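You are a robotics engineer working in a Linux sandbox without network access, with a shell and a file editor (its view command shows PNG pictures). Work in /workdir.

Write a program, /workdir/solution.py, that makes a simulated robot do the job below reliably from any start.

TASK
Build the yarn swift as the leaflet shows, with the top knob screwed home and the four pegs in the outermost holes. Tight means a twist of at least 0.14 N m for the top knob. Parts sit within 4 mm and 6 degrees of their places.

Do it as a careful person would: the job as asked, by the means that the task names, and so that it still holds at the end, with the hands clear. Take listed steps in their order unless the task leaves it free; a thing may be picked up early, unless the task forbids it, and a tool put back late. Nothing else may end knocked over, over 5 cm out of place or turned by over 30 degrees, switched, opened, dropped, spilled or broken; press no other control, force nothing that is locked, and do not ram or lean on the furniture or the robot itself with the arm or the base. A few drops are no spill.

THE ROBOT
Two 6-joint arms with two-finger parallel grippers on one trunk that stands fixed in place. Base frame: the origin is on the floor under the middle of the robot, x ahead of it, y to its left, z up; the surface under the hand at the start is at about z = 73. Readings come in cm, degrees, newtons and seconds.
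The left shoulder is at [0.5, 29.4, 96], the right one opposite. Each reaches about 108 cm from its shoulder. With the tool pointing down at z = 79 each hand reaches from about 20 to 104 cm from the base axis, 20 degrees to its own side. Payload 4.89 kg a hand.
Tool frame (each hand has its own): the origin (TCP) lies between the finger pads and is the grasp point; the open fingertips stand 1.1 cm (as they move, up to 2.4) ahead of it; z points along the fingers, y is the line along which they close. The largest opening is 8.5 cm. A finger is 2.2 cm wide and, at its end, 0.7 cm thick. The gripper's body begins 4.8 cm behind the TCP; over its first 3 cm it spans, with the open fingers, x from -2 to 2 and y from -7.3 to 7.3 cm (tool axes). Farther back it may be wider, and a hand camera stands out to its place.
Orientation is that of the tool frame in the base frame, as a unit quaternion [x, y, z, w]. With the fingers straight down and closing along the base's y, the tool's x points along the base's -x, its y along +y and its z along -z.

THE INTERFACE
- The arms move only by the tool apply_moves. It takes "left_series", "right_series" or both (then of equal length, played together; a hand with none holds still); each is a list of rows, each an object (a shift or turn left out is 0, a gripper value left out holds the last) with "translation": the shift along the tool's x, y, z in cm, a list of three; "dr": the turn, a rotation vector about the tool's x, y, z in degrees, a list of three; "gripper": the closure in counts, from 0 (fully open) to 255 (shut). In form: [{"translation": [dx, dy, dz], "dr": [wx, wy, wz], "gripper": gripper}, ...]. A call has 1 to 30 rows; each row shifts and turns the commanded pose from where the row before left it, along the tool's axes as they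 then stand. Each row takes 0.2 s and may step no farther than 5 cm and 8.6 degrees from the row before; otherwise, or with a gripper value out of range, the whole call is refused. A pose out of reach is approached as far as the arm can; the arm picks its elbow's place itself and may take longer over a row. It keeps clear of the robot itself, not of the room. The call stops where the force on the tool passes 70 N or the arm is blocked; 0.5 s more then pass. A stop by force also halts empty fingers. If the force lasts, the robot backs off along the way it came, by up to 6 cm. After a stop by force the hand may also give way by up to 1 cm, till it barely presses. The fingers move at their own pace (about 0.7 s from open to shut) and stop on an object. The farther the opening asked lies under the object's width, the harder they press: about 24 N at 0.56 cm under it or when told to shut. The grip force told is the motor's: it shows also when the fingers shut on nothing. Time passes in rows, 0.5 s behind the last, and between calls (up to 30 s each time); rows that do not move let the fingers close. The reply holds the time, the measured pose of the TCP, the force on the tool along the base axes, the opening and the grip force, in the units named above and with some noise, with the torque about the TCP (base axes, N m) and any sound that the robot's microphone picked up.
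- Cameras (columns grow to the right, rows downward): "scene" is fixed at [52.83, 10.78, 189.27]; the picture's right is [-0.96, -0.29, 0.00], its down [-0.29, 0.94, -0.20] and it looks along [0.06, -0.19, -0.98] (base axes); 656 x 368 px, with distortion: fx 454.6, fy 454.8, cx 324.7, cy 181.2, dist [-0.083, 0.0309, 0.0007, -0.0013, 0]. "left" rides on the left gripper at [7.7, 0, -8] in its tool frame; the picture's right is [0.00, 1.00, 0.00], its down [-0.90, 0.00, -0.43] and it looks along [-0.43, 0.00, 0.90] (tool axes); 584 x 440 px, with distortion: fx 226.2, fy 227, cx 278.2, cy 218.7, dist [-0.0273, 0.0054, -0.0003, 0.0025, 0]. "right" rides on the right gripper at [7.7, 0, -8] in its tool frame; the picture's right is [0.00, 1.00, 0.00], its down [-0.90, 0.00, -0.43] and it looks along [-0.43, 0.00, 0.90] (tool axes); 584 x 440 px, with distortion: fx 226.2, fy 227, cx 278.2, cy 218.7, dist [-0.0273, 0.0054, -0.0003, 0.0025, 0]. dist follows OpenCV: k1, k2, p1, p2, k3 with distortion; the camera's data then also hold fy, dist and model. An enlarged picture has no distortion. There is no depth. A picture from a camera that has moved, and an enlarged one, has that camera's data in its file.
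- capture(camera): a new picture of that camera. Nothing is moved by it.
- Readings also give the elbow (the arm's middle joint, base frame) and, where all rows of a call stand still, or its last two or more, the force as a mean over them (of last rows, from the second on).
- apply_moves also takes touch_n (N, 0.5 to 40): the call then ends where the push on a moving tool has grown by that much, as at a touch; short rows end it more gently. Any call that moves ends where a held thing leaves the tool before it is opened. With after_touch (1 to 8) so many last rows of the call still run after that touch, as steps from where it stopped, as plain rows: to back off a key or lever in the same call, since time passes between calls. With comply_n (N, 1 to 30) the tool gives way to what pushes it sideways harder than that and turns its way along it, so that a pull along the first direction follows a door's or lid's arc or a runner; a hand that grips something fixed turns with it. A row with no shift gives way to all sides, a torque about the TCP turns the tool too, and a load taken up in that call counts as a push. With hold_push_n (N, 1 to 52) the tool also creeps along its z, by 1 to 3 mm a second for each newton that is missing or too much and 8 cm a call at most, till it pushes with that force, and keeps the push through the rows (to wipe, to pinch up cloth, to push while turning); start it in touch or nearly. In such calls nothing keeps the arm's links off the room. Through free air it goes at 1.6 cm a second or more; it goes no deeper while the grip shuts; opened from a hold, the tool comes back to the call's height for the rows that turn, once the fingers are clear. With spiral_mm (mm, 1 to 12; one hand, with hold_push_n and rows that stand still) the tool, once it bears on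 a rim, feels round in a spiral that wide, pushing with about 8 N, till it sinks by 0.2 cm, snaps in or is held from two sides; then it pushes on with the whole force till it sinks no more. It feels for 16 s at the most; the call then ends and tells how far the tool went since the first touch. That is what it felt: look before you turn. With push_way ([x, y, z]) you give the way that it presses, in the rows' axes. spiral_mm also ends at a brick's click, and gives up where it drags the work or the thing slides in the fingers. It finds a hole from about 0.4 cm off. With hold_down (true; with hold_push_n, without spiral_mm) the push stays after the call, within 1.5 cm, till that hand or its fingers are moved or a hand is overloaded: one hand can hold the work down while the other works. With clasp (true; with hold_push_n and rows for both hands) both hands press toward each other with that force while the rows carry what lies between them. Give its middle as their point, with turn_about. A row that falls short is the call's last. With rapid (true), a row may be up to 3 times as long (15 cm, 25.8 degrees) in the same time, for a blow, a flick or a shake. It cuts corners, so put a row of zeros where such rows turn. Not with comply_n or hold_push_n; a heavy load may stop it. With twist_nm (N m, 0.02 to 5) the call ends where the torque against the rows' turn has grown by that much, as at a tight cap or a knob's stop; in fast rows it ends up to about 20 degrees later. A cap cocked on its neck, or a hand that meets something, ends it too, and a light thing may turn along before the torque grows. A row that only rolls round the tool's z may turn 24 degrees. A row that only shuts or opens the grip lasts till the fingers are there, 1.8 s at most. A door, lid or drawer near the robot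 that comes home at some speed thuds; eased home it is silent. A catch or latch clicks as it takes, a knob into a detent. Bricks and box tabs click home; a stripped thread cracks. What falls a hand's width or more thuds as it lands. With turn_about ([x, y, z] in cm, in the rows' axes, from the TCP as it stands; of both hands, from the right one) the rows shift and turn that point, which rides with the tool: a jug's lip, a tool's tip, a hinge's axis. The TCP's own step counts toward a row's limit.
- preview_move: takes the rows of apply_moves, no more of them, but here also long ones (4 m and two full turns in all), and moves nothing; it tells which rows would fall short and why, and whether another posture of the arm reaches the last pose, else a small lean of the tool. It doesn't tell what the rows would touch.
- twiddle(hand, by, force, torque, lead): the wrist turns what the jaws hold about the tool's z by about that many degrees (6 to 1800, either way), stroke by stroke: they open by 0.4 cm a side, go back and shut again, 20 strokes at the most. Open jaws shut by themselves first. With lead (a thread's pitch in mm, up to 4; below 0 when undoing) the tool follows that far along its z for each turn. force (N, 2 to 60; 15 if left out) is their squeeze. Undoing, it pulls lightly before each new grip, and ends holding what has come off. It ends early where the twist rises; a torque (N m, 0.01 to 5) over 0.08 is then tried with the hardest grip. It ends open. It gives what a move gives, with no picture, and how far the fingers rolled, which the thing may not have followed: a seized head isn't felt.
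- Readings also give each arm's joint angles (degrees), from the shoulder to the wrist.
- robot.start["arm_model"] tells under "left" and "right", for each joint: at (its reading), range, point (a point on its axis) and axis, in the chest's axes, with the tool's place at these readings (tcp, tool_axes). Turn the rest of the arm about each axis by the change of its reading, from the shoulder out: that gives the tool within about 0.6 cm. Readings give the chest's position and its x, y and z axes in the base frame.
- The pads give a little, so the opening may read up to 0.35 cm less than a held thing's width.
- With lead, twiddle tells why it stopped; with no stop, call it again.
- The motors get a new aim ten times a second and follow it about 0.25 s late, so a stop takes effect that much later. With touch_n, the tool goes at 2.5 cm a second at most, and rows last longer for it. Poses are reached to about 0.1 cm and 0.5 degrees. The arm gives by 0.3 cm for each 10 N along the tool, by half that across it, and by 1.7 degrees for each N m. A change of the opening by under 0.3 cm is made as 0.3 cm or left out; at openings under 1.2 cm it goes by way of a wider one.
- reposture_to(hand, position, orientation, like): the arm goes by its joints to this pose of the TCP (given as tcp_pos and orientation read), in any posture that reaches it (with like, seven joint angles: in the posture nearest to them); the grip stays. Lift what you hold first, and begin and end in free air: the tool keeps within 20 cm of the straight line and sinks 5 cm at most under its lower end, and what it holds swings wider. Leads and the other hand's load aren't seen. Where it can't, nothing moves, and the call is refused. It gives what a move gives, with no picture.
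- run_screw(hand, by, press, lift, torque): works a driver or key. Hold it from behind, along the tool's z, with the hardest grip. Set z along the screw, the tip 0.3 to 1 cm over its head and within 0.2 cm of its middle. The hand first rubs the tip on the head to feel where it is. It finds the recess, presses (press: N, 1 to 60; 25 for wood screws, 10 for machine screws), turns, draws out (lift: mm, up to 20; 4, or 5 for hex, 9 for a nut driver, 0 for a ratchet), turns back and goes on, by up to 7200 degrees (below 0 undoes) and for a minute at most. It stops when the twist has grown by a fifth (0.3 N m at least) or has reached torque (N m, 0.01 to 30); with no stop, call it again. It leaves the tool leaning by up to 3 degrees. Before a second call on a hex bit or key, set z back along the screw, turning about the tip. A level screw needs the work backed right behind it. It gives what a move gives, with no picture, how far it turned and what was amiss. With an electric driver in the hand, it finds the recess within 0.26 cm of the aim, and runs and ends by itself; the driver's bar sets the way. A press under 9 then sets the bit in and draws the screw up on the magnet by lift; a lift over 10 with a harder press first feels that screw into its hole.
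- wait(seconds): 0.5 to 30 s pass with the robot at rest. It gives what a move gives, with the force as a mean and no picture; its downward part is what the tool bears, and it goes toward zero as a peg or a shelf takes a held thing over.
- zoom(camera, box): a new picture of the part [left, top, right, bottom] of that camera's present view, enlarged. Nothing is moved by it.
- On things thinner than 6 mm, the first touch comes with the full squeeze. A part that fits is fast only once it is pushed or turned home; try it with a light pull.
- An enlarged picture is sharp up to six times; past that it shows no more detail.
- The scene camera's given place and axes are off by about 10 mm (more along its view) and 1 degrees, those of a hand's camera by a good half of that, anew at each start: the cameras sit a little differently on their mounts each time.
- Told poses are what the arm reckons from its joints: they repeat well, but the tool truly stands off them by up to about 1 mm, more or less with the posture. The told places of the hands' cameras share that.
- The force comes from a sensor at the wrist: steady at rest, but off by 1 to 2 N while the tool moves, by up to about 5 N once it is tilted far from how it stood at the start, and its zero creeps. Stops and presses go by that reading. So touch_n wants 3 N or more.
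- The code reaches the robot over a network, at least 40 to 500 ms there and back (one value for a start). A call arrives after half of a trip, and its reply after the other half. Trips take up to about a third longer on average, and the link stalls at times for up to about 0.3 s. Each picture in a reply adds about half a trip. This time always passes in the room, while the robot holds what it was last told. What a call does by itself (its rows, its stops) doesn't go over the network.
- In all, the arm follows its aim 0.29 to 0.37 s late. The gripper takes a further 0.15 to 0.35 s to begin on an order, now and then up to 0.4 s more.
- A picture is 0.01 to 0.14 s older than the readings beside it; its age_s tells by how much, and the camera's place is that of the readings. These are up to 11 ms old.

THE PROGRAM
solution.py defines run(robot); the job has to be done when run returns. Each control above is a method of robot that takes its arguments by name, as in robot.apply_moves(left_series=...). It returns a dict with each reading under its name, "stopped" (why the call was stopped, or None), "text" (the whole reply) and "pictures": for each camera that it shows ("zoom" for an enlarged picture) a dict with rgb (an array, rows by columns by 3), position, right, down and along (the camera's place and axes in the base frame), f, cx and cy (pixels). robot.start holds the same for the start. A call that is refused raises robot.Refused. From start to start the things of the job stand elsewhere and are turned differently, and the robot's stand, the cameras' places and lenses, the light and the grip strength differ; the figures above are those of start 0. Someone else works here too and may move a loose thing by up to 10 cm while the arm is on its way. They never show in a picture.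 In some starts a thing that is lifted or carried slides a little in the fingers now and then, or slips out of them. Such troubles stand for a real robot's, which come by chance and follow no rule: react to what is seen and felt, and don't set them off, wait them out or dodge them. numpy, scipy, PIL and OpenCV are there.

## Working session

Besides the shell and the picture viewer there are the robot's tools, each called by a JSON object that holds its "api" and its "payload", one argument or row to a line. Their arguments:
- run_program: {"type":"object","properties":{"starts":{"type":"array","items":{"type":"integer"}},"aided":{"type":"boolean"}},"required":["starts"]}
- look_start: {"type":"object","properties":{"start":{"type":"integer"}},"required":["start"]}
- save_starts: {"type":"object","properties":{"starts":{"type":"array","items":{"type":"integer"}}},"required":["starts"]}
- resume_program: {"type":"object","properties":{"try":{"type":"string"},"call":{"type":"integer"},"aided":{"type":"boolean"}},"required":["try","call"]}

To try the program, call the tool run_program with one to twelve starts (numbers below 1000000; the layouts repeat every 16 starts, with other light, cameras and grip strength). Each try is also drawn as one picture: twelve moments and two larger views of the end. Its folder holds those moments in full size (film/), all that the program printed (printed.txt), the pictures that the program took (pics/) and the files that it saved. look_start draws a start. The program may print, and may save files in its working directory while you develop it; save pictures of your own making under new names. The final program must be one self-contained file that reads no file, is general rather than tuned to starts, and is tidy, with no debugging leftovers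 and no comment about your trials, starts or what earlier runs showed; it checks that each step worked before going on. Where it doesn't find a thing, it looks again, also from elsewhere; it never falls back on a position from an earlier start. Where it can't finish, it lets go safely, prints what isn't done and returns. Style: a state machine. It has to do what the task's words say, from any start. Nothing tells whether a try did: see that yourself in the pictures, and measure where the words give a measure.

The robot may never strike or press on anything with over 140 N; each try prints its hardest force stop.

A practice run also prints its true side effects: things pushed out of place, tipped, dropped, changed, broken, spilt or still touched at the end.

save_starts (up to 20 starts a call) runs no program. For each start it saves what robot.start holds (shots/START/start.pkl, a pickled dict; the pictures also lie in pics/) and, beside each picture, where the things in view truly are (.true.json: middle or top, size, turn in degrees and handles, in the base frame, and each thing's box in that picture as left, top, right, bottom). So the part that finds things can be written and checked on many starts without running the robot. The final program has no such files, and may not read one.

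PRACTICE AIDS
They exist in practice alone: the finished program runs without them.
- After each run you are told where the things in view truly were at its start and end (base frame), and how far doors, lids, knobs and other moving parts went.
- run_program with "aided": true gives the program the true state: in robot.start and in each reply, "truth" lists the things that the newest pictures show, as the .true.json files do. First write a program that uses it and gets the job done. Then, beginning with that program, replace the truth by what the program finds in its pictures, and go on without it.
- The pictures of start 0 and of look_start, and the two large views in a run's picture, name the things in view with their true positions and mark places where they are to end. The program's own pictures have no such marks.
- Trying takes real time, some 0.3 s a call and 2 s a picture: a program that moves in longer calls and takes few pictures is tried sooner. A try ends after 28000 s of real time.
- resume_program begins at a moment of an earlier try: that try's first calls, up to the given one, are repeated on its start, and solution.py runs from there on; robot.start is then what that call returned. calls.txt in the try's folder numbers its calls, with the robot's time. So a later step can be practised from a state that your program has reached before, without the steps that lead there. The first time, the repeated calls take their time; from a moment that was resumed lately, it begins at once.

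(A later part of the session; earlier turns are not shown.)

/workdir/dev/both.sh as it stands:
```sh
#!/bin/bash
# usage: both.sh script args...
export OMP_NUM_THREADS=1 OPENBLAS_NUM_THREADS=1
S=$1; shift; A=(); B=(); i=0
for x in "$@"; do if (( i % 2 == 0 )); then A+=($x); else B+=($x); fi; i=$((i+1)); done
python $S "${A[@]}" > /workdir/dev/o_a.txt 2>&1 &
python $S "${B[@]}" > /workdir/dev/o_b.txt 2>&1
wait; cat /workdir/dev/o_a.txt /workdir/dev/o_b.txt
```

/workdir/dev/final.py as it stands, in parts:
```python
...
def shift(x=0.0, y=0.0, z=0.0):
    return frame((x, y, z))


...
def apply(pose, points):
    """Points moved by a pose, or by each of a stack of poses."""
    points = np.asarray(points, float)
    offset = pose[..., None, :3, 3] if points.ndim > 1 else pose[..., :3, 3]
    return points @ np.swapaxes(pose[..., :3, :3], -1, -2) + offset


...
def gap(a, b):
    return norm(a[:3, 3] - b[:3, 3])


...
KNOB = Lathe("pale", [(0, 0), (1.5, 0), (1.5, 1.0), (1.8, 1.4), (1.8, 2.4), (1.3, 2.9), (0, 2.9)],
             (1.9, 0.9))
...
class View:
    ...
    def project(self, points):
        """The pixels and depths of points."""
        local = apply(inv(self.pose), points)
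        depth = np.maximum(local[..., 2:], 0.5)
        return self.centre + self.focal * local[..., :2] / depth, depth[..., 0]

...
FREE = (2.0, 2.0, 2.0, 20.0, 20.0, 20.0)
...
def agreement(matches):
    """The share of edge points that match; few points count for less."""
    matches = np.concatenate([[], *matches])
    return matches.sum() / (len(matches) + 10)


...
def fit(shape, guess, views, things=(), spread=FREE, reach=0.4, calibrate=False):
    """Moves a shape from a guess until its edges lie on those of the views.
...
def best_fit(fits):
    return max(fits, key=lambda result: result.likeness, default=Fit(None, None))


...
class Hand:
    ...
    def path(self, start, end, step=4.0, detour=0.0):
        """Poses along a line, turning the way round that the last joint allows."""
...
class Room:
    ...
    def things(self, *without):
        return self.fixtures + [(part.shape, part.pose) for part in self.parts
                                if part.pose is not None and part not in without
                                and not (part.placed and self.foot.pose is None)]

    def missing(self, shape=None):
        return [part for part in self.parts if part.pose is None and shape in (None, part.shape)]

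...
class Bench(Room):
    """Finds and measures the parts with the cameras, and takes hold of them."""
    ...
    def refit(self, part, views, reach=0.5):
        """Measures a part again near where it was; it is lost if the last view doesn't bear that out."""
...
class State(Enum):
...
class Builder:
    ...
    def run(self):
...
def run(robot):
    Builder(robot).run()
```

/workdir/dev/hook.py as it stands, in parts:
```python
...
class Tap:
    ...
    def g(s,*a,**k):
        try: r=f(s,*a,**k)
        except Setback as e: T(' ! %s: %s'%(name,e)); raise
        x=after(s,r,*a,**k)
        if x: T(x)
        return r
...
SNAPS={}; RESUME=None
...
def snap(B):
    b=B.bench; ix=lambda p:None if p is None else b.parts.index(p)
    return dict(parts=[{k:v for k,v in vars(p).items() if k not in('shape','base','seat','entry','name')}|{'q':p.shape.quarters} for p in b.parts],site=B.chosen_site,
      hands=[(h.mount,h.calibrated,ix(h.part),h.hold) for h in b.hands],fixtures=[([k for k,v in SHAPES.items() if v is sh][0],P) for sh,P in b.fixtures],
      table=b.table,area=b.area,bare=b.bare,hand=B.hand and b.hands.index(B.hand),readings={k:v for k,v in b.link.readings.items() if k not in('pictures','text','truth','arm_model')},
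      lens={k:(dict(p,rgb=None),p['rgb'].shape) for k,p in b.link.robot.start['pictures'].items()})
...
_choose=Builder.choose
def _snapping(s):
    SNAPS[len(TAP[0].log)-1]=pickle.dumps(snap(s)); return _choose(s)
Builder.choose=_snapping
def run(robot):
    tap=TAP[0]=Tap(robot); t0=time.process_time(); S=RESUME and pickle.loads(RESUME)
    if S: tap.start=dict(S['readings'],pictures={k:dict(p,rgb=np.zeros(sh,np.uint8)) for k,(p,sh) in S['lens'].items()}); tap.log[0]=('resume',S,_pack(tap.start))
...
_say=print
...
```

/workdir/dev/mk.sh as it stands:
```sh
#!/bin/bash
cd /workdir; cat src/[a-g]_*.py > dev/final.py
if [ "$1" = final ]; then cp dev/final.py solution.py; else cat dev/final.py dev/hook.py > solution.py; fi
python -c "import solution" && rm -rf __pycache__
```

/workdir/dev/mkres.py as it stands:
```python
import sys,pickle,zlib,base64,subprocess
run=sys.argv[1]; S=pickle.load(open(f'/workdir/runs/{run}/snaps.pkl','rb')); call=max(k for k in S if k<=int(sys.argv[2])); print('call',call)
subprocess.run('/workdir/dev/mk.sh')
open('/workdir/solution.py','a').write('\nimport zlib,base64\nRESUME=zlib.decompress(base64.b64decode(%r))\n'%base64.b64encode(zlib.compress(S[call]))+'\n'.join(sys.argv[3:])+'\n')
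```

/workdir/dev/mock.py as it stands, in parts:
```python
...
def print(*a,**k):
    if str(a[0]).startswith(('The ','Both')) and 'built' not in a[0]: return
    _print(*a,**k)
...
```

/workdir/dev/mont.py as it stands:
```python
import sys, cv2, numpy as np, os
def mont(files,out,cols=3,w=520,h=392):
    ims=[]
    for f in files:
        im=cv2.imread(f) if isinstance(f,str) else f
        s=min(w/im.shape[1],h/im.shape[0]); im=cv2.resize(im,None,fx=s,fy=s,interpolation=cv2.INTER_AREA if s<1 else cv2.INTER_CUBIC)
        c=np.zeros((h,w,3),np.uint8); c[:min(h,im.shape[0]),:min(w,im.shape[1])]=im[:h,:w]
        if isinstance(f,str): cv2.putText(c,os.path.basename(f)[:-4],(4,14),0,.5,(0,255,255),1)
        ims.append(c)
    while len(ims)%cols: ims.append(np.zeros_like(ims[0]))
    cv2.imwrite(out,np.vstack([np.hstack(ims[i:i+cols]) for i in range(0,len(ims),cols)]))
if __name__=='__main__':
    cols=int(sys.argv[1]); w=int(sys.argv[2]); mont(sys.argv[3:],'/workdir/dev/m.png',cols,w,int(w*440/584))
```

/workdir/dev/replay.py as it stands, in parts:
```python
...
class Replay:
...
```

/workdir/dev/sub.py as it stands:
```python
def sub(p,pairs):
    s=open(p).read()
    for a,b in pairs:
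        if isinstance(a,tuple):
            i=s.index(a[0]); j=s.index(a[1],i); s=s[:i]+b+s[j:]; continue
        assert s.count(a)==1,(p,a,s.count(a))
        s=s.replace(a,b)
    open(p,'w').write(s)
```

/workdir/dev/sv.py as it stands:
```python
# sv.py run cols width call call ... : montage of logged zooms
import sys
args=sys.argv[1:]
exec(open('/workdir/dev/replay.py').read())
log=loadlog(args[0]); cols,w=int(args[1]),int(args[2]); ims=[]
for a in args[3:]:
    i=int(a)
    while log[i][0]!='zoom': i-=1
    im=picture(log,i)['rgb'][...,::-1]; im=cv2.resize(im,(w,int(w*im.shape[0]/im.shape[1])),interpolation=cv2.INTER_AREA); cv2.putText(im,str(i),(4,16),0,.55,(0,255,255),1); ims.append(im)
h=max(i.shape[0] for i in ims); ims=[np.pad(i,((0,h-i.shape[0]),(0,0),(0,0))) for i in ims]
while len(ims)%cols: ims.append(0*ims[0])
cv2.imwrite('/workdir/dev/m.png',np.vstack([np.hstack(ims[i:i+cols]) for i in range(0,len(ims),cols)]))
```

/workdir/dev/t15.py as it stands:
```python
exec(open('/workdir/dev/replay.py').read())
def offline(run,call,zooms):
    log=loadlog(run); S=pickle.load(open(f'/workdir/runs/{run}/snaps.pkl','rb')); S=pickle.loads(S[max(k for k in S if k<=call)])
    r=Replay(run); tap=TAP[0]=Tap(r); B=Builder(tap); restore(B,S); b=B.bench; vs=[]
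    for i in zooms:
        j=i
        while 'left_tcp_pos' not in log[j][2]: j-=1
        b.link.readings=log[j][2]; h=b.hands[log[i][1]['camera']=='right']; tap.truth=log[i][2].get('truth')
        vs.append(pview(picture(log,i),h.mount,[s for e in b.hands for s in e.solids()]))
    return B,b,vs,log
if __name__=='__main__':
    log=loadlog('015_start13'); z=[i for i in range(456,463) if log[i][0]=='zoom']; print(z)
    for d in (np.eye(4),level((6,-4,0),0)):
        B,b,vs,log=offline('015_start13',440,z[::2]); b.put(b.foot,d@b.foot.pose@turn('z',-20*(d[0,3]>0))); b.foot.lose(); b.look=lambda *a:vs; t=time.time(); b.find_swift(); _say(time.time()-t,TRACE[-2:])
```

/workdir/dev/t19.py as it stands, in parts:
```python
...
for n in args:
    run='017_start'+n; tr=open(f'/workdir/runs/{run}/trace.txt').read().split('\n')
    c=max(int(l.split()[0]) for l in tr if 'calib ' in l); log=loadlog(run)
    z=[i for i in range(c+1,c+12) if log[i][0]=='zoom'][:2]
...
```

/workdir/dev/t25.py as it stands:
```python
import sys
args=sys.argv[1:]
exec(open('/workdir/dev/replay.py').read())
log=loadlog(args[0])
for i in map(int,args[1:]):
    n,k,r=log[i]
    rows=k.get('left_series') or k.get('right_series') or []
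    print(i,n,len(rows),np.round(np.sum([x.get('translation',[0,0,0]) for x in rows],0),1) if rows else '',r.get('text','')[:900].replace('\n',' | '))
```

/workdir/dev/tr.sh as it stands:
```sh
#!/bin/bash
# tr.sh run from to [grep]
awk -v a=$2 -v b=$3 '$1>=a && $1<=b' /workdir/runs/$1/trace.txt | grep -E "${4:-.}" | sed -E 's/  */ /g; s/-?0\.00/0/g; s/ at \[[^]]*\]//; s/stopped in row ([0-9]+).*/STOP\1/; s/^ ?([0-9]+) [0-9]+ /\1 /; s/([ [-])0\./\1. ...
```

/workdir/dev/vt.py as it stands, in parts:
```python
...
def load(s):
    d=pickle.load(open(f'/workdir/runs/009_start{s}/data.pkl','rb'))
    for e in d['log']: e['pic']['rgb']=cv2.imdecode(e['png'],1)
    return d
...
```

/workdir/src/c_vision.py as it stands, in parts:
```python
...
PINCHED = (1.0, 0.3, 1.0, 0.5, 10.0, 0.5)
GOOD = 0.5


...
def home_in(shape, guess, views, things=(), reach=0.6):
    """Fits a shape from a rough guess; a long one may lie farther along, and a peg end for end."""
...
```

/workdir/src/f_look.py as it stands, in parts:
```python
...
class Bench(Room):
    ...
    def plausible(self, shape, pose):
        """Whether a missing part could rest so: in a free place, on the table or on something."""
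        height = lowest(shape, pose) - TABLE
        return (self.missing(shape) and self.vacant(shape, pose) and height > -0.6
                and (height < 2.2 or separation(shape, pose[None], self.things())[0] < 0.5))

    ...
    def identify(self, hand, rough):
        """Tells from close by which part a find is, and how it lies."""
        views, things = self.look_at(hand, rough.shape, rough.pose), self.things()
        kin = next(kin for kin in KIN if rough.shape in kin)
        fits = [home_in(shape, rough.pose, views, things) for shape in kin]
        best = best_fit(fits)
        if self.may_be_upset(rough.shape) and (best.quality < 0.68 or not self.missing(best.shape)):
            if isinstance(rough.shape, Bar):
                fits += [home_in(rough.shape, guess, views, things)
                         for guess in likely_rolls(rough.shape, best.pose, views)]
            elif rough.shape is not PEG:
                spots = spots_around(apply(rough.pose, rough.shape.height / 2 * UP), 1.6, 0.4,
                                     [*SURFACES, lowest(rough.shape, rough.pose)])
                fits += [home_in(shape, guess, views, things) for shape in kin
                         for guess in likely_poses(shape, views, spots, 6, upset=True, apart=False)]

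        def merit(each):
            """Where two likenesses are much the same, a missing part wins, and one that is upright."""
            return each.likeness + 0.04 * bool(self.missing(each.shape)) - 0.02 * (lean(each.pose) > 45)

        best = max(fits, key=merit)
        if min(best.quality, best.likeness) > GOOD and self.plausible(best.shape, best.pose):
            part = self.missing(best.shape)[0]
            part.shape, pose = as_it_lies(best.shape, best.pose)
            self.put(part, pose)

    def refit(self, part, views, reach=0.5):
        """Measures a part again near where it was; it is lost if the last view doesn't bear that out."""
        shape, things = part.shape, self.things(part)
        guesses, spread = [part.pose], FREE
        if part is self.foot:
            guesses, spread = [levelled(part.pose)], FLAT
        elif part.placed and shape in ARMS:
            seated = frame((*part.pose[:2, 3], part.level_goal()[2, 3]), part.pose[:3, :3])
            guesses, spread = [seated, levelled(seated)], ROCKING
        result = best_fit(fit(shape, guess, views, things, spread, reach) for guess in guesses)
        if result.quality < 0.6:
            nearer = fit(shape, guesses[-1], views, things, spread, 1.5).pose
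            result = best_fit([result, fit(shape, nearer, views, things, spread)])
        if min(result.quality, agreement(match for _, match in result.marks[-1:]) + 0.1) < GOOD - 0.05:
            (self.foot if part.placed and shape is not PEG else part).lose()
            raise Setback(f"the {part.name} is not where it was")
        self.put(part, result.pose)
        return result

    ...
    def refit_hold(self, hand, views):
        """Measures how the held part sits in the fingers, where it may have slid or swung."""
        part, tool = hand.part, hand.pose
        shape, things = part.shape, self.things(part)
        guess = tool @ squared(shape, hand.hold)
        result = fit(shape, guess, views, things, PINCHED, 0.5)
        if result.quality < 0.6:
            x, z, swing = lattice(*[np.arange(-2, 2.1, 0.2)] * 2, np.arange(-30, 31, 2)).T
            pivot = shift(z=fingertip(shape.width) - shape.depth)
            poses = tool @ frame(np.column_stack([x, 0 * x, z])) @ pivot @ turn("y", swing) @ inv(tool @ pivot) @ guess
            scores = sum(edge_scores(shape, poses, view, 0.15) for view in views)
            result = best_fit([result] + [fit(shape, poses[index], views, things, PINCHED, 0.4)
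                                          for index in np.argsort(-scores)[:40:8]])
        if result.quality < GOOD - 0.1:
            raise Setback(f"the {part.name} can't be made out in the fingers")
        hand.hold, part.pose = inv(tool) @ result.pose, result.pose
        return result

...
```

```bash
cd /workdir && python dev/t25.py 021_start116 35 36 37 | cut -c1-900; grep -c slipped runs/018_start116/trace.txt; grep -E "DROP|slipped out" runs/018_start116/trace.txt | head; python dev/sv.py 021_start116 3 520 8 10 14 35 45 47
```

```text
35 zoom 0  1.89 times; it has an f, cx and cy of its own
36 apply_moves 18 [ -5.4  17.4 -10. ] t: 854.6 | left_tcp_pos: [80.07, 24.46, 93.58] | left_orientation: [0.895, -0.346, -0.035, 0.278] | left_contact_force: [-1.4, 0.0, -0.1] | left_torque: [-0.01, -0.16, 0.03] | left_grip_width: 0.0 | left_gripper_force: 34.7 | left_joint angles: [-5.3, 47.6, 0.0, 53.1, 81.3, 63.3, 127.8] | left_elbow: [37.31, 44.2, 124.59] | right_tcp_pos: [34.03, -58.03, 108.07] | right_orientation: [-0.001, 1.0, 0.0, -0.001] | right_contact_force: [0.9, -0.4, 0.5] | right_torque: [0.07, 0.14, -0.02] | right_grip_width: 4.84 | right_gripper_force: 0.0 | right_joint angles: [-54.2, -27.7, 0.0, 119.6, 91.9, 90.1, -54.3] | right_elbow: [-5.0, -25.6, 133.6] | left joints allow a turn about the tool's z of: [300.0, -40.0] | chest position: [-0.0, -0.01, 95.99] | chest axes: [[1.0, -0.0001, -0.0001], [0.0001, 1.0, 0.0], [0.0001, 0.0, 1.0]] | heard: thud | stopped in row 12
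37 apply_moves 3 [0 0 0] t: 856.6 | left_tcp_pos: [80.06, 24.46, 93.61] | left_orientation: [0.895, -0.346, -0.036, 0.279] | left_contact_force: [-1.3, -0.3, -0.3] | left_mean force: [-1.39, -0.4, -0.25] | left_torque: [0.01, -0.15, 0.01] | left_grip_width: 4.44 | left_gripper_force: 0.0 | left_joint angles: [-5.3, 47.7, 0.0, 53.0, 81.1, 63.3, 127.8] | left_elbow: [37.39, 44.2, 124.61] | right_tcp_pos: [34.02, -58.02, 108.07] | right_orientation: [-0.002, 1.0, -0.001, -0.001] | right_contact_force: [0.7, -0.2, 0.6] | right_mean force: [0.68, -0.4, 0.61] | right_torque: [0.05, 0.09, -0.03] | right_grip_width: 4.84 | right_gripper_force: 0.0 | right_joint angles: [-54.2, -27.7, 0.0, 119.7, 91.9, 90.1, -54.3] | right_elbow: [-5.0, -25.6, 133.6] | left joints allow a turn about the tool's z of: [300.0, -40.0] | chest position: [-0.01, -0.01, 95.99] | chest axes: [[1.0, 0.0, 0.0], [0.0, 1.0, 
3
 205   459   DROP spacer at [36.36 -10.97 77.79]
 207   467 > Just over its place, the spacer slipped out of the fingers.
 374   769   DROP upper arm at [98.52 29.40 78.50]
 376   776  ! place: the upper arm slipped out of the fingers
 376   776 > Setback in place: the upper arm slipped out of the fingers.
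```

```bash
cd /workdir && python - <<'E'
import pickle
L=pickle.load(open('runs/021_start116/log00.pkl','rb'))
print(L[36][2]['stopped']); print([ (round(r['translation'][0],1),round(r['translation'][1],1),round(r['translation'][2],1), [round(x,1) for x in r['dr']]) for r in L[36][1]['left_series'] if r])
E
```

```text
stopped in row 12 (left hand): the held thing left the tool; the commanded pose is now the measured one
[(0.3, 0.1, -2.5, [0.0, 0.0, -0.0]), (0.3, 0.1, -2.5, [-0.0, -0.0, 0.0]), (0.3, 0.1, -2.5, [-0.0, -0.0, 0.0]), (0.0, 1.5, -0.6, [-3.0, 0.4, -4.4]), (-0.1, 1.5, -0.5, [-3.0, 0.6, -4.4]), (-0.2, 1.5, -0.4, [-3.0, 0.9, -4.3]), (-0.3, 1.5, -0.3, [-3.0, 1.1, -4.3]), (-0.4, 1.5, -0.3, [-3.0, 1.3, -4.2]), (-0.5, 1.5, -0.2, [-3.0, 1.6, -4.1]), (-0.6, 1.5, -0.1, [-3.0, 1.8, -4.1]), (-0.7, 1.4, -0.1, [-3.0, 2.0, -4.0]), (-0.8, 1.4, -0.0, [-3.0, 2.2, -3.8]), (-0.9, 1.3, -0.0, [-3.1, 2.4, -3.7]), (-1.0, 1.3, 0.0, [-3.1, 2.6, -3.6]), (-1.1, 1.2, 0.0, [-3.1, 2.8, -3.4]), (0.0, -0.0, 0.0, [-0.0, -0.0, 0.0])]
```

View /workdir/dev/m.png

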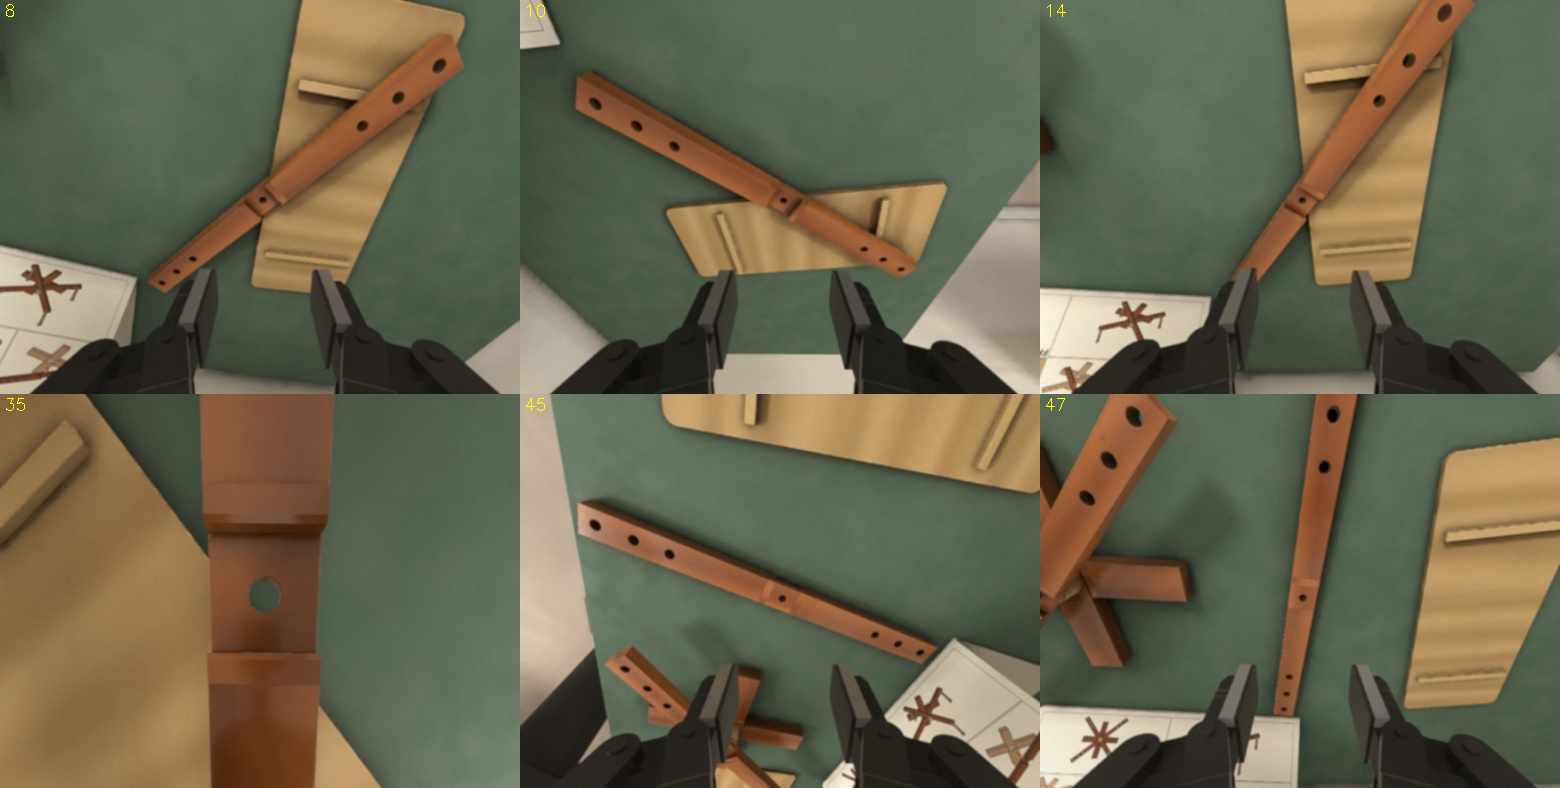

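```bash
cd /workdir && dev/tr.sh 018_start117 150 185 | tail -12; python dev/mkres.py 018_start117 168 PAT=5
```

```text
159 hold cross q0.84 y129 l0.9 E[.02 .02 -.02] tl1 dy0.1 in [4.42 -.02 2.88]
159 PICK cross foot -> PLACE
159 DROP cross foot
161 > Just over its place, the cross foot slipped out of the fingers.
162 PLACE cross foot -> CHECK
168 ! refit: the foot is not where it was
168 ! offset: the foot is not where it was
168 ! check: the foot is not where it was
168 > Setback in check: the foot is not where it was.
168 RECOVER cross foot -> CHOOSE
178 ident swift foot q0.56 y132 l0.3 E[-.02 -.08 .05] tl0 dy-.0; left 0
178 SEARCH foot -> CHOOSE
call 168
```

{"api": "resume_program", "payload": {
  "try": "018_start117",
  "call": 168,
  "aided": true
}}

```text
start 117: the program ran to its end; ended at 785 s after 176 calls; force stops 0; side effects: none; picture: runs/022_start117/film.png
truly, at the start (base frame, cm): swift foot middle [67.4, 5.3, 76.8], turned -68.0 degrees; cross foot middle [50.5, -5.6, 74.9], turned -51.0 degrees; spacer middle [38.4, 6.2, 74.6], turned -175.0 degrees; brass washer middle [45.2, -7.4, 74.9], turned -141.0 degrees; swift arm middle [88.5, 30.8, 75.5], turned -59.0 degrees; swift arm middle [94.2, 34.3, 75.5], turned -59.0 degrees; yarn peg middle [34.3, -2.7, 79.7], turned -141.0 degrees; yarn peg middle [38.1, -7.4, 79.7], turned -141.0 degrees; yarn peg middle [41.8, -12.0, 79.7], turned -141.0 degrees; yarn peg middle [45.6, -16.7, 79.7], turned -141.0 degrees; top knob middle [49.3, -22.2, 75.2], turned 166.0 degrees; parts board middle [46.0, -9.2, 74.3], turned -141.0 degrees; leaflet middle [87.2, -13.9, 86.3], turned -128.0 degrees; parts board middle [91.4, 32.6, 73.8], turned -149.0 degrees
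truly, at the end (base frame, cm): swift foot middle [57.6, 13.3, 76.8], turned -43.0 degrees; cross foot middle [55.7, 13.0, 76.9], turned -128.0 degrees; spacer middle [38.4, 6.2, 74.6], turned -175.0 degrees; brass washer middle [45.2, -7.4, 74.9], turned -141.0 degrees; swift arm middle [88.5, 30.8, 75.5], turned -59.0 degrees; swift arm middle [94.2, 34.3, 75.5], turned -59.0 degrees; yarn peg middle [34.3, -2.7, 79.7], turned -141.0 degrees; yarn peg middle [38.1, -7.4, 79.7], turned -141.0 degrees; yarn peg middle [41.8, -12.0, 79.7], turned -141.0 degrees; yarn peg middle [45.6, -16.7, 79.7], turned -141.0 degrees; top knob middle [49.3, -22.2, 75.2], turned 166.0 degrees
Setback in pick: the cross foot is not where it was.
Setback in pick: the cross foot is not where it was.
Setback in pick: the cross foot is not where it was.
Setback in pick: the cross foot is not where it was.
Setback in pick: the cross foot is not where it was.
Not done: cross foot, spacer, washer, lower arm, upper arm, knob, peg in the lower arm, peg in the lower arm, peg in the upper arm, peg in the upper arm.
t 785 calls 177 cpu 72
```

```bash
cd /workdir && dev/tr.sh 022_start117 0 100 | head -60
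```

```text
10 ident swift foot q0.49 y132 l0.8 E[-.02 -.05 -.01] tl0 dy-.1; left 1
14 ident swift foot q0.49 y132 l0.8 E[-.02 -.05 -.01] tl0 dy-.1; left 1
28 ident swift foot q0.49 y132 l0.9 E[-.01 -.05 .01] tl0 dy-.1; left 0
28 SEARCH foot -> CHOOSE
36 refit foot q0.63 y132 l0.0 E[-.02 -.02 0] tl0 dy-.0
39 apply l z79.31 F[-.5, -.7, 1.1] w5.68 
44 refit foot q0.57 y132 l0.0 E[-.02 -.02 0] tl0 dy0.0
47 apply l z75.79 F[.0, .3, .4] w5.68 
49 took foot left ang [131.80 -20.10 .09] w4.00
51 apply l z76.15 F[.0, -.6, -2.3] w4.00 
52 apply l z75.76 F[.6, -.4, -1.6] w4.00 STOP3
58 refit foot q0.54 y137 l0.0 E[0 .01 0] tl0 dy0.1
58 > The foot stands ready.
58 SITE foot -> CHOOSE
63 ! refit: the cross foot is not where it was
63 ! pick: the cross foot is not where it was
63 > Setback in pick: the cross foot is not where it was.
63 RECOVER cross foot -> CHOOSE
74 ident cross foot q0.41 y52 l4.9 E[.13 .09 -1.59] tl59 dy0.3; left 0
74 SEARCH cross foot -> CHOOSE
79 refit cross q0.71 y52 l32.7 E[.06 .05 -.08] tl59 dy0.3
82 apply r z82.69 F[1.1, -.3, 2.4] w3.75 
87 ! refit: the cross foot is not where it was
87 ! take: the cross foot is not where it was
87 ! pick: the cross foot is not where it was
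87 > Setback in pick: the cross foot is not where it was.
87 RECOVER cross foot -> CHOOSE
94 refit foot q0.50 y137 l0.0 E[.03 .02 .02] tl0 dy0.2
94 ! inspect: the cross foot is not on the swift
```

```bash
cd /workdir && python dev/sv.py 022_start117 3 520 72 74 77 79 87 112; dev/tr.sh 022_start117 94 180 | head -40
```

```text
94 refit foot q0.50 y137 l0.0 E[.03 .02 .02] tl0 dy0.2
94 ! inspect: the cross foot is not on the swift
105 ident cross foot q0.38 y50 l12.8 E[-.05 -.24 -1.42] tl59 dy-1.6; left 0
105 SEARCH cross foot -> CHOOSE
110 refit cross q0.68 y52 l32.6 E[.05 .07 -.03] tl59 dy0.3
113 apply r z82.89 F[.8, -.3, 2.2] w3.75 
115 ! refit: the cross foot is not where it was
115 ! take: the cross foot is not where it was
115 ! pick: the cross foot is not where it was
115 > Setback in pick: the cross foot is not where it was.
115 RECOVER cross foot -> CHOOSE
122 refit foot q0.51 y137 l0.1 E[.01 .02 .02] tl0 dy0.1
122 ! inspect: the cross foot is not on the swift
132 ident cross foot q0.40 y52 l21.2 E[.28 -.12 -1.38] tl59 dy0.3; left 0
132 SEARCH cross foot -> CHOOSE
137 refit cross q0.65 y52 l32.6 E[.05 .07 -.09] tl59 dy0.4
140 apply r z82.63 F[.8, -.4, 2.1] w3.75 
145 ! refit: the cross foot is not where it was
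145 ! take: the cross foot is not where it was
145 ! pick: the cross foot is not where it was
145 > Setback in pick: the cross foot is not where it was.
145 RECOVER cross foot -> CHOOSE
152 refit foot q0.52 y137 l0.1 E[.01 .02 0] tl0 dy0.1
152 ! inspect: the cross foot is not on the swift
162 ident cross foot q0.45 y52 l4.7 E[.09 .14 -2.18] tl59 dy0.3; left 0
162 SEARCH cross foot -> CHOOSE
167 refit cross q0.69 y52 l32.7 E[.06 .08 -.10] tl59 dy0.3
170 apply r z82.73 F[.9, -.3, 2.3] w3.75 
175 ! refit: the cross foot is not where it was
175 ! take: the cross foot is not where it was
175 ! pick: the cross foot is not where it was
175 > Setback in pick: the cross foot is not where it was.
176 > Not done: cross foot, spacer, washer, lower arm, upper arm, knob, peg in the lower arm, peg in the lower arm, peg in the upp
176 FINISH cross foot -> DONE
176 > t 785 calls 177 cpu 72
```

View /workdir/dev/m.png

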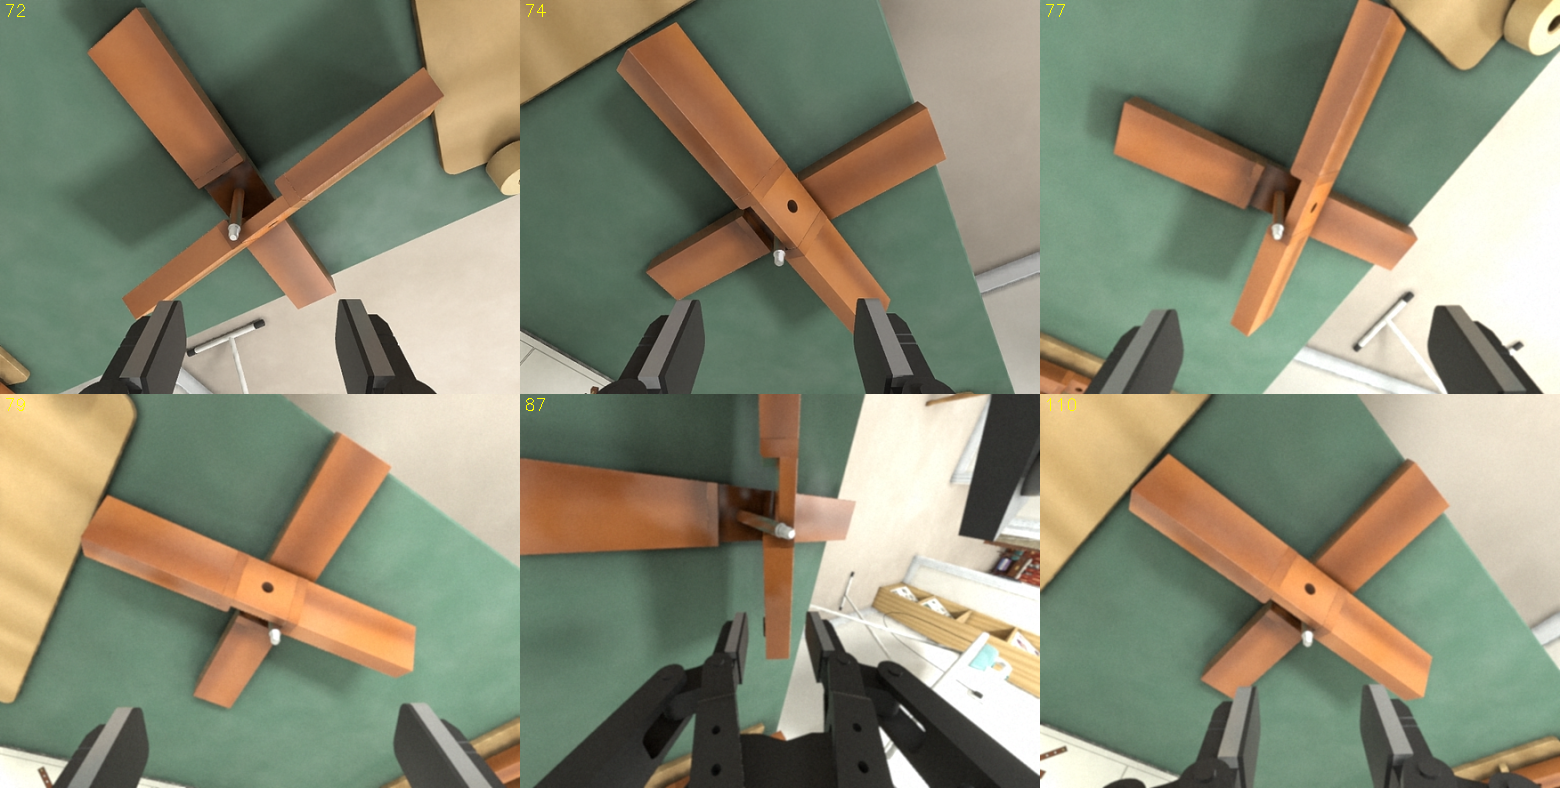

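```bash
cd /workdir && cat dev/replay.py | head -60; cat dev/t24.py | head -30; grep -n "def draw" -A14 dev/*.py | head -40
```

```text
import sys,glob,pickle,os
exec(open('/workdir/dev/vt.py').read())
for f in sorted(glob.glob('/workdir/src/[d-g]_*.py'))+['/workdir/dev/hook.py']: exec(compile(open(f).read(),f,'exec'))
class EndOfLog(Exception): pass
def unpack(r):
    r=dict(r)
    if r.get('pictures'): r['pictures']={k:dict(p,rgb=cv2.imdecode(p['rgb'],1)) for k,p in r['pictures'].items()}
    return r
def loadlog(run): return sum((pickle.load(open(f,'rb')) for f in sorted(glob.glob(f'/workdir/runs/{run}/log*.pkl'))),[])
class Replay:
    class Refused(Exception): pass
    def __init__(s,run,first=0,last=None):
        global RESUME
        s.log=loadlog(run)[:last and last+1]; s.i=0; s.start=unpack(s.log[0][2]); RESUME=pickle.dumps(s.log[0][1]) if s.log[0][0]=='resume' else None
        if first:
            S=pickle.load(open(f'/workdir/runs/{run}/snaps.pkl','rb')); s.i=max(k for k in S if k<=first); RESUME=S[s.i]
    def __getattr__(s,name):
        def call(**k):
            s.i+=1
            while s.i<len(s.log) and s.log[s.i][0]!=name: s.i+=1
            if s.i>=len(s.log): raise EndOfLog()
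            return unpack(s.log[s.i][2])
        return call
def picture(log,i): return list(unpack(log[i][2])['pictures'].values())[0]
def pview(p,mount=np.eye(4),blockers=()):
    v=View(p,mount,blockers); v.rgb=p['rgb']; return v
print=_say
exec(open('/workdir/dev/t15.py').read().split("if __name__")[0])
B,b,vs,log=offline('018_start120',467,[])
k=b.parts[6]; print(k.pose.round(2), lean(k.pose)); 
j=max(i for i in range(len(log)) if 'left_tcp_pos' in log[i][2]); b.link.readings=log[j][2]
g=b.grasp(k); print('plain',g.cost, g.hand and (g.hand.side,tool_angles(g.tool)))
P=b.resting_places(k); print(len(P), np.unique(P[:,:3,3].round(),axis=0), lean(P[:3]))
tools,pitches,costs=grasps(k.shape,k.pose,(4.4,))
print(len(tools), np.unique(pitches))
for h in b.hands:
    ok=[i for i in range(len(tools)) if b.strain(h,tools[i:i+1])[0]<np.inf and b.crowding(h,tools[i],4.5,b.things(k))<np.inf]
    print(h.side,len(ok),np.unique(pitches[ok]), np.unique(slant(tools[ok]).round()))
h=b.hands[1]
for i in ok:
    if abs(pitches[i])>62: continue
    hold=squared(KNOB,inv(tools[i])@k.pose); T_=P@inv(hold); st=b.strain(h,T_)
    print(pitches[i],slant(T_[0]).round(1),np.isfinite(st).sum())
    for j in np.argsort(st)[:4]:
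        t=shift(z=.7)@T_[j]; ts=frame(np.outer((0,1.5,3.5,6,9),UP))@t; f,body=gripper(5.0); Ps=h.posture(ts)
        print('  st %.1f body-table %.2f link-table %.1f slack %.2f poss %s'%(st[j],(lowest(body,ts)-TABLE-1.7).min(),Ps.balls[:,4:,2].min()-TABLE-10,b.slack(h,ts,5.0,b.things(k),b.hands[0].rest).min(),Ps.possible(9).all()))
```

```bash
cd /workdir && cat dev/vt.py | head -40; cat > dev/u1.py <<'E'
exec(open('/workdir/dev/t15.py').read().split("if __name__")[0])
B,b,vs,log=offline('022_start117',74,[77,79,87])
p=b.parts[1]; print(p.shape.quarters)
r=b.refit(p,vs[:2]); 
r=fit(p.shape,p.pose,vs,b.things(p),FREE,.5); print(r.quality,[(len(m),round(agreement([m]),2)) for _,m in r.marks])
ims=[]
for v,(own,m) in zip(vs,r.marks):
    im=v.rgb.copy()
    for q,x in zip(v.project(apply(r.pose,own))[0],m): cv2.circle(im,tuple(int(a) for a in q),1,(0,255,0) if x>.4 else (0,0,255),-1)
    ims.append(im)
cv2.imwrite('/workdir/dev/m.png',np.hstack(ims[1:])[...,::-1])
E
python dev/u1.py
```

```text
import pickle, glob, sys, time
sys.path.insert(0,'/workdir/dev')
for f in sorted(glob.glob('/workdir/src/[a-c]_*.py')): exec(compile(open(f).read(),f,'exec'))
from mont import mont
def load(s):
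    d=pickle.load(open(f'/workdir/runs/009_start{s}/data.pkl','rb'))
    for e in d['log']: e['pic']['rgb']=cv2.imdecode(e['png'],1)
    return d
def tpose(t,shape):
    return level(np.array(t['centre'])-UP*t['size'][2]/2,t['yaw'])
def overlay(view,items,things=(),scale=1):
    im=cv2.resize(view.rgb[:,:,::-1],None,fx=scale,fy=scale,interpolation=cv2.INTER_CUBIC).copy()
    for shape,pose in items:
        idx=visible_edges(shape,pose,view,things)
        for p in view.project(apply(pose,shape.fine.point[idx]))[0]:
            cv2.circle(im,tuple(int(round(((v+.5)*scale-.5)*16)) for v in p),14,(255,255,0),-1,cv2.LINE_AA,4)
    return im
def mstr(M): return np.round(M[:3,3],2),np.round(Rotation.from_matrix(M[:3,:3]).as_rotvec(degrees=True),2)
np.set_printoptions(suppress=True,precision=2,linewidth=170)
import json
def rpic(run,n):
    f=glob.glob(f'/workdir/runs/{run}/pics/{n:03d}_*.png')[0]; p=json.load(open(f[:-3]+'json')); p['rgb']=cv2.imread(f)[:,:,::-1]; return p
NOM=frame((7.7,0,-8),np.array([[0,1,0],[-.9022,0,-.4313],[-.4313,0,.9022]]).T)
try: M=pickle.load(open('/workdir/dev/mounts.pkl','rb'))
except: pass
def start_pics(s):
    d=pickle.load(open(f'/workdir/shots/{s}/start.pkl','rb')); out={}
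    for k,p in d['pictures'].items():
        K=np.array([[p['f'],0,p['cx']],[0,p.get('fy',p['f']),p['cy']],[0,0,1]]); K2=K.copy(); K2[1,1]=p['f']
        q=dict(p); q['rgb']=cv2.undistort(p['rgb'],K,np.array(p['dist']),None,K2); out[k]=q
    return out
LAY=pickle.load(open('/workdir/dev/layouts.pkl','rb'))
3
0.5321429867472659 [(356, np.float64(0.49)), (352, np.float64(0.73)), (286, np.float64(0.31))]
```

View /workdir/dev/m.png

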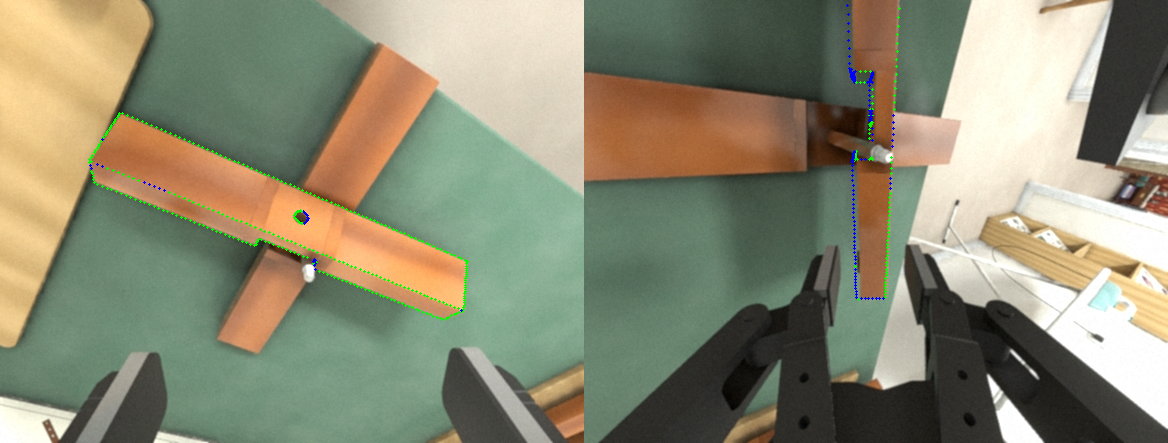

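```bash
cd /workdir && cat > dev/u2.py <<'E'
exec(open('/workdir/dev/replay.py').read())
import collections
R=collections.defaultdict(list); g=np.random.default_rng(1)
_r=Bench.refit
SNUG=(.1,.1,.1,1,1,1)
def refit(s,part,views,reach=.5):
    res=_r(s,part,views,reach); th=s.things(part)
    al=fit(part.shape,res.pose,views[-1:],th,SNUG,.15)
    R[part.name[:3],'true'].append((res.quality,agreement(m for _,m in res.marks[-1:]),al.quality))
    if len(R[part.name[:3],'off'])<24:
      for k in range(3):
        a=g.uniform(0,6.28); P=shift(*(g.uniform(3,8)*np.array([np.cos(a),np.sin(a)])))@res.pose
        w=fit(part.shape,P,views,th,FREE,.5); w=best_fit([w,fit(part.shape,fit(part.shape,P,views,th,FREE,1.5).pose,views,th)])
        if gap(w.pose,res.pose)>.7: R[part.name[:3],'off'].append((w.quality,agreement(m for _,m in w.marks[-1:]),fit(part.shape,w.pose,views[-1:],th,SNUG,.15).quality))
    return res
Bench.refit=refit
for r in sys.argv[1:]: run(Replay(r))
for k,v in sorted(R.items()):
    v=np.array(v); _say(k,len(v),np.sort(v,0)[:2].ravel().round(2) if k[1]=='true' else np.sort(v,0)[-2:].ravel().round(2))
E
time dev/both.sh dev/u2.py 020_start112 021_start116
```

```text
The upper arm is on.
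The knob is on.
The knob is tight.
The peg in the lower arm is on.
The peg in the lower arm is on.
Both pegs of the lower arm are home.
The peg in the upper arm is on.
The peg in the upper arm is on.
Both pegs of the upper arm are home.
The yarn swift is built.
t 1998 calls 575 cpu 101
('foo', 'off') 21 [0.41 0.49 0.49 0.47 0.55 0.56]
('foo', 'true') 7 [0.65 0.57 0.64 0.68 0.64 0.68]
('kno', 'off') 9 [0.22 0.22 0.25 0.26 0.25 0.28]
('kno', 'true') 3 [0.7  0.68 0.74 0.74 0.73 0.78]
('low', 'off') 24 [0.48 0.49 0.49 0.5  0.5  0.51]
('low', 'true') 27 [0.58 0.52 0.62 0.61 0.62 0.65]
('peg', 'off') 24 [0.26 0.25 0.29 0.5  0.34 0.35]
('peg', 'true') 16 [0.66 0.55 0.63 0.67 0.62 0.67]
('upp', 'off') 24 [0.44 0.4  0.55 0.71 0.45 0.59]
('upp', 'true') 21 [0.56 0.61 0.66 0.56 0.67 0.7 ]
Setback in turn_over: the upper arm slipped out of the fingers.
The upper arm is on.
The knob is on.
The knob is tight.
The peg in the lower arm is on.
The peg in the lower arm is on.
Both pegs of the lower arm are home.
The peg in the upper arm is on.
The peg in the upper arm is on.
Both pegs of the upper arm are home.
The yarn swift is built.
t 1860 calls 521 cpu 96
('cro', 'off') 3 [0.2  0.22 0.3  0.46 0.46 0.5 ]
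('cro', 'true') 1 [0.72 0.65 0.66]
('foo', 'off') 15 [0.41 0.4  0.41 0.72 0.75 0.74]
('foo', 'true') 5 [0.75 0.67 0.66 0.78 0.68 0.69]
('kno', 'off') 9 [0.21 0.22 0.24 0.3  0.26 0.26]
('kno', 'true') 3 [0.79 0.67 0.77 0.81 0.74 0.78]
('low', 'off') 24 [0.42 0.53 0.64 0.45 0.63 0.65]
('low', 'true') 22 [0.54 0.57 0.58 0.54 0.57 0.64]
('peg', 'off') 24 [0.2  0.22 0.25 0.54 0.48 0.54]
('peg', 'true') 16 [0.65 0.64 0.66 0.67 0.66 0.67]
('upp', 'off') 24 [0.5  0.48 0.48 0.61 0.64 0.66]
('upp', 'true') 19 [0.47 0.38 0.42 0.52 0.51 0.55]
real	1m45.248s
user	3m16.731s
sys	0m1.720s
```

```bash
cd /workdir && python - <<'E'
import sys; sys.path.insert(0,'dev')
from sub import sub
sub('src/f_look.py',[
('''        if result.quality < 0.6:
            nearer = fit(shape, guesses[-1], views, things, spread, 1.5).pose
            result = best_fit([result, fit(shape, nearer, views, things, spread)])
        if min(result.quality, agreement(match for _, match in result.marks[-1:]) + 0.1) < GOOD - 0.05:
''','''        if result.likeness < 0.6:
            guesses = [fit(shape, guesses[-1], views, things, spread, 1.5).pose]
            if not part.placed:
                guesses.append(home_in(shape, result.pose, views, things).pose)
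            result = best_fit([result, *(fit(shape, guess, views, things, spread) for guess in guesses)])
        latest = fit(shape, result.pose, views[-1:], things, SNUG, 0.15)
        if min(result.quality, latest.quality) < FAIR:
'''),
('if result.quality < GOOD - 0.1:','if result.quality < FAIR:'),
('''        if min(best.quality, best.likeness) > GOOD and self.plausible(best.shape, best.pose):
            part = self.missing(best.shape)[0]
''','''        if not self.plausible(best.shape, best.pose):
            return
        part = self.missing(best.shape)[0]
        unmoved = part.last_pose is not None and gap(part.last_pose, best.pose) < 0.5
        if min(best.quality, best.likeness) > (FAIR if unmoved else GOOD):
'''),
])
sub('src/c_vision.py',[('''GOOD = 0.5
''','''SNUG = (0.1, 0.1, 0.1, 1.0, 1.0, 1.0)
# The quality of a fit that confirms a known pose, and of one that stands by itself.
FAIR, GOOD = 0.4, 0.5
''')])
sub('dev/hook.py',[('''    SNAPS[len(TAP[0].log)-1]=pickle.dumps(snap(s)); return _choose(s)''','''    SNAPS[len(TAP[0].log)-1]=pickle.dumps(snap(s))
    u=globals().get('UNTIL')
    if u and all(p.placed and (p.fast or p.shape is not KNOB or u==6) for p in s.bench.parts[:u+1]): return State.DONE
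    return _choose(s)''')])
E
grep -n "agreement" src/*.py; python dev/mkres.py 022_start117 74 PAT=4 UNTIL=1
```

```text
src/c_vision.py:132:        return agreement(match for _, match in self.marks)
src/c_vision.py:137:        return (self.quality + agreement(match[self.shape.telling(own)] for own, match in self.marks)) / 2
src/c_vision.py:140:def agreement(matches):
call 74
```

{"api": "resume_program", "payload": {
  "try": "022_start117",
  "call": 74,
  "aided": true
}}

```text
start 117: the program ran to its end; ended at 366 s after 107 calls; force stops 0; side effects: none; picture: runs/023_start117/film.png
truly, at the start (base frame, cm): swift foot middle [67.4, 5.3, 76.8], turned -68.0 degrees; cross foot middle [50.5, -5.6, 74.9], turned -51.0 degrees; spacer middle [38.4, 6.2, 74.6], turned -175.0 degrees; brass washer middle [45.2, -7.4, 74.9], turned -141.0 degrees; swift arm middle [88.5, 30.8, 75.5], turned -59.0 degrees; swift arm middle [94.2, 34.3, 75.5], turned -59.0 degrees; yarn peg middle [34.3, -2.7, 79.7], turned -141.0 degrees; yarn peg middle [38.1, -7.4, 79.7], turned -141.0 degrees; yarn peg middle [41.8, -12.0, 79.7], turned -141.0 degrees; yarn peg middle [45.6, -16.7, 79.7], turned -141.0 degrees; top knob middle [49.3, -22.2, 75.2], turned 166.0 degrees; parts board middle [46.0, -9.2, 74.3], turned -141.0 degrees; leaflet middle [87.2, -13.9, 86.3], turned -128.0 degrees; parts board middle [91.4, 32.6, 73.8], turned -149.0 degrees
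truly, at the end (base frame, cm): swift foot middle [61.4, 9.3, 76.8], turned -48.0 degrees; cross foot middle [61.4, 9.3, 74.1], turned -138.0 degrees; spacer middle [38.4, 6.2, 74.6], turned -175.0 degrees; brass washer middle [45.2, -7.4, 74.9], turned -141.0 degrees; swift arm middle [88.5, 30.8, 75.5], turned -59.0 degrees; swift arm middle [94.2, 34.3, 75.5], turned -59.0 degrees; yarn peg middle [34.3, -2.7, 79.7], turned -141.0 degrees; yarn peg middle [38.1, -7.4, 79.7], turned -141.0 degrees; yarn peg middle [41.8, -12.0, 79.7], turned -141.0 degrees; yarn peg middle [45.6, -16.7, 79.7], turned -141.0 degrees; top knob middle [49.3, -22.2, 75.2], turned 165.0 degrees; parts board middle [46.0, -9.2, 74.3], turned -141.0 degrees; parts board middle [91.4, 32.6, 73.8], turned -149.0 degrees; leaflet middle [87.2, -13.9, 86.3], turned -128.0 degrees
Setback in pick: the left hand fell short.
Setback in pick: the cross foot is not where it was.
t 366 calls 108 cpu 19
```

```bash
cd /workdir && wc -l runs/022_start117/calls.txt; head -2 runs/022_start117/calls.txt | cut -c1-150; tail -1 runs/022_start117/calls.txt | cut -c1-150; dev/tr.sh 023_start117 0 40 | head -20
```

```text
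344 runs/022_start117/calls.txt
1 0.1 s zoom
2 0.3 s zoom
344 785.3 s apply_moves
1 ! pick: the left hand fell short
1 > Setback in pick: the left hand fell short.
1 RECOVER cross foot -> CHOOSE
6 ! refit: the cross foot is not where it was
6 ! pick: the cross foot is not where it was
6 > Setback in pick: the cross foot is not where it was.
6 RECOVER cross foot -> CHOOSE
13 ! refit: the foot is not where it was
13 ! inspect: the foot is not where it was
23 ident swift foot q0.70 y112 l0.2 E[.10 -.01 -.04] tl0 dy-.1; left 1
27 ident cross foot q0.60 y129 l0.6 E[.03 -.01 -.04] tl0 dy0.3; left 0
27 SEARCH cross foot -> CHOOSE
35 refit foot q0.66 y112 l0.0 E[.05 0 0] tl0 dy-.1
38 apply l z79.28 F[-.1, .2, .1] w5.63 
```

```bash
cd /workdir && python - <<'E'
s=open('dev/mkres.py').read()
s=s.replace("print('call',call)","tr=open(f'/workdir/runs/{run}/trace.txt').read().split('\\n'); n=max(int(l.split()[0]) for l in tr if l[:4].strip().isdigit()); print('call',call+len(open(f'/workdir/runs/{run}/calls.txt').readlines())-n)")
open('dev/mkres.py','w').write(s)
E
python dev/mkres.py 022_start117 74 PAT=4 UNTIL=1
```

```text
call 242
```

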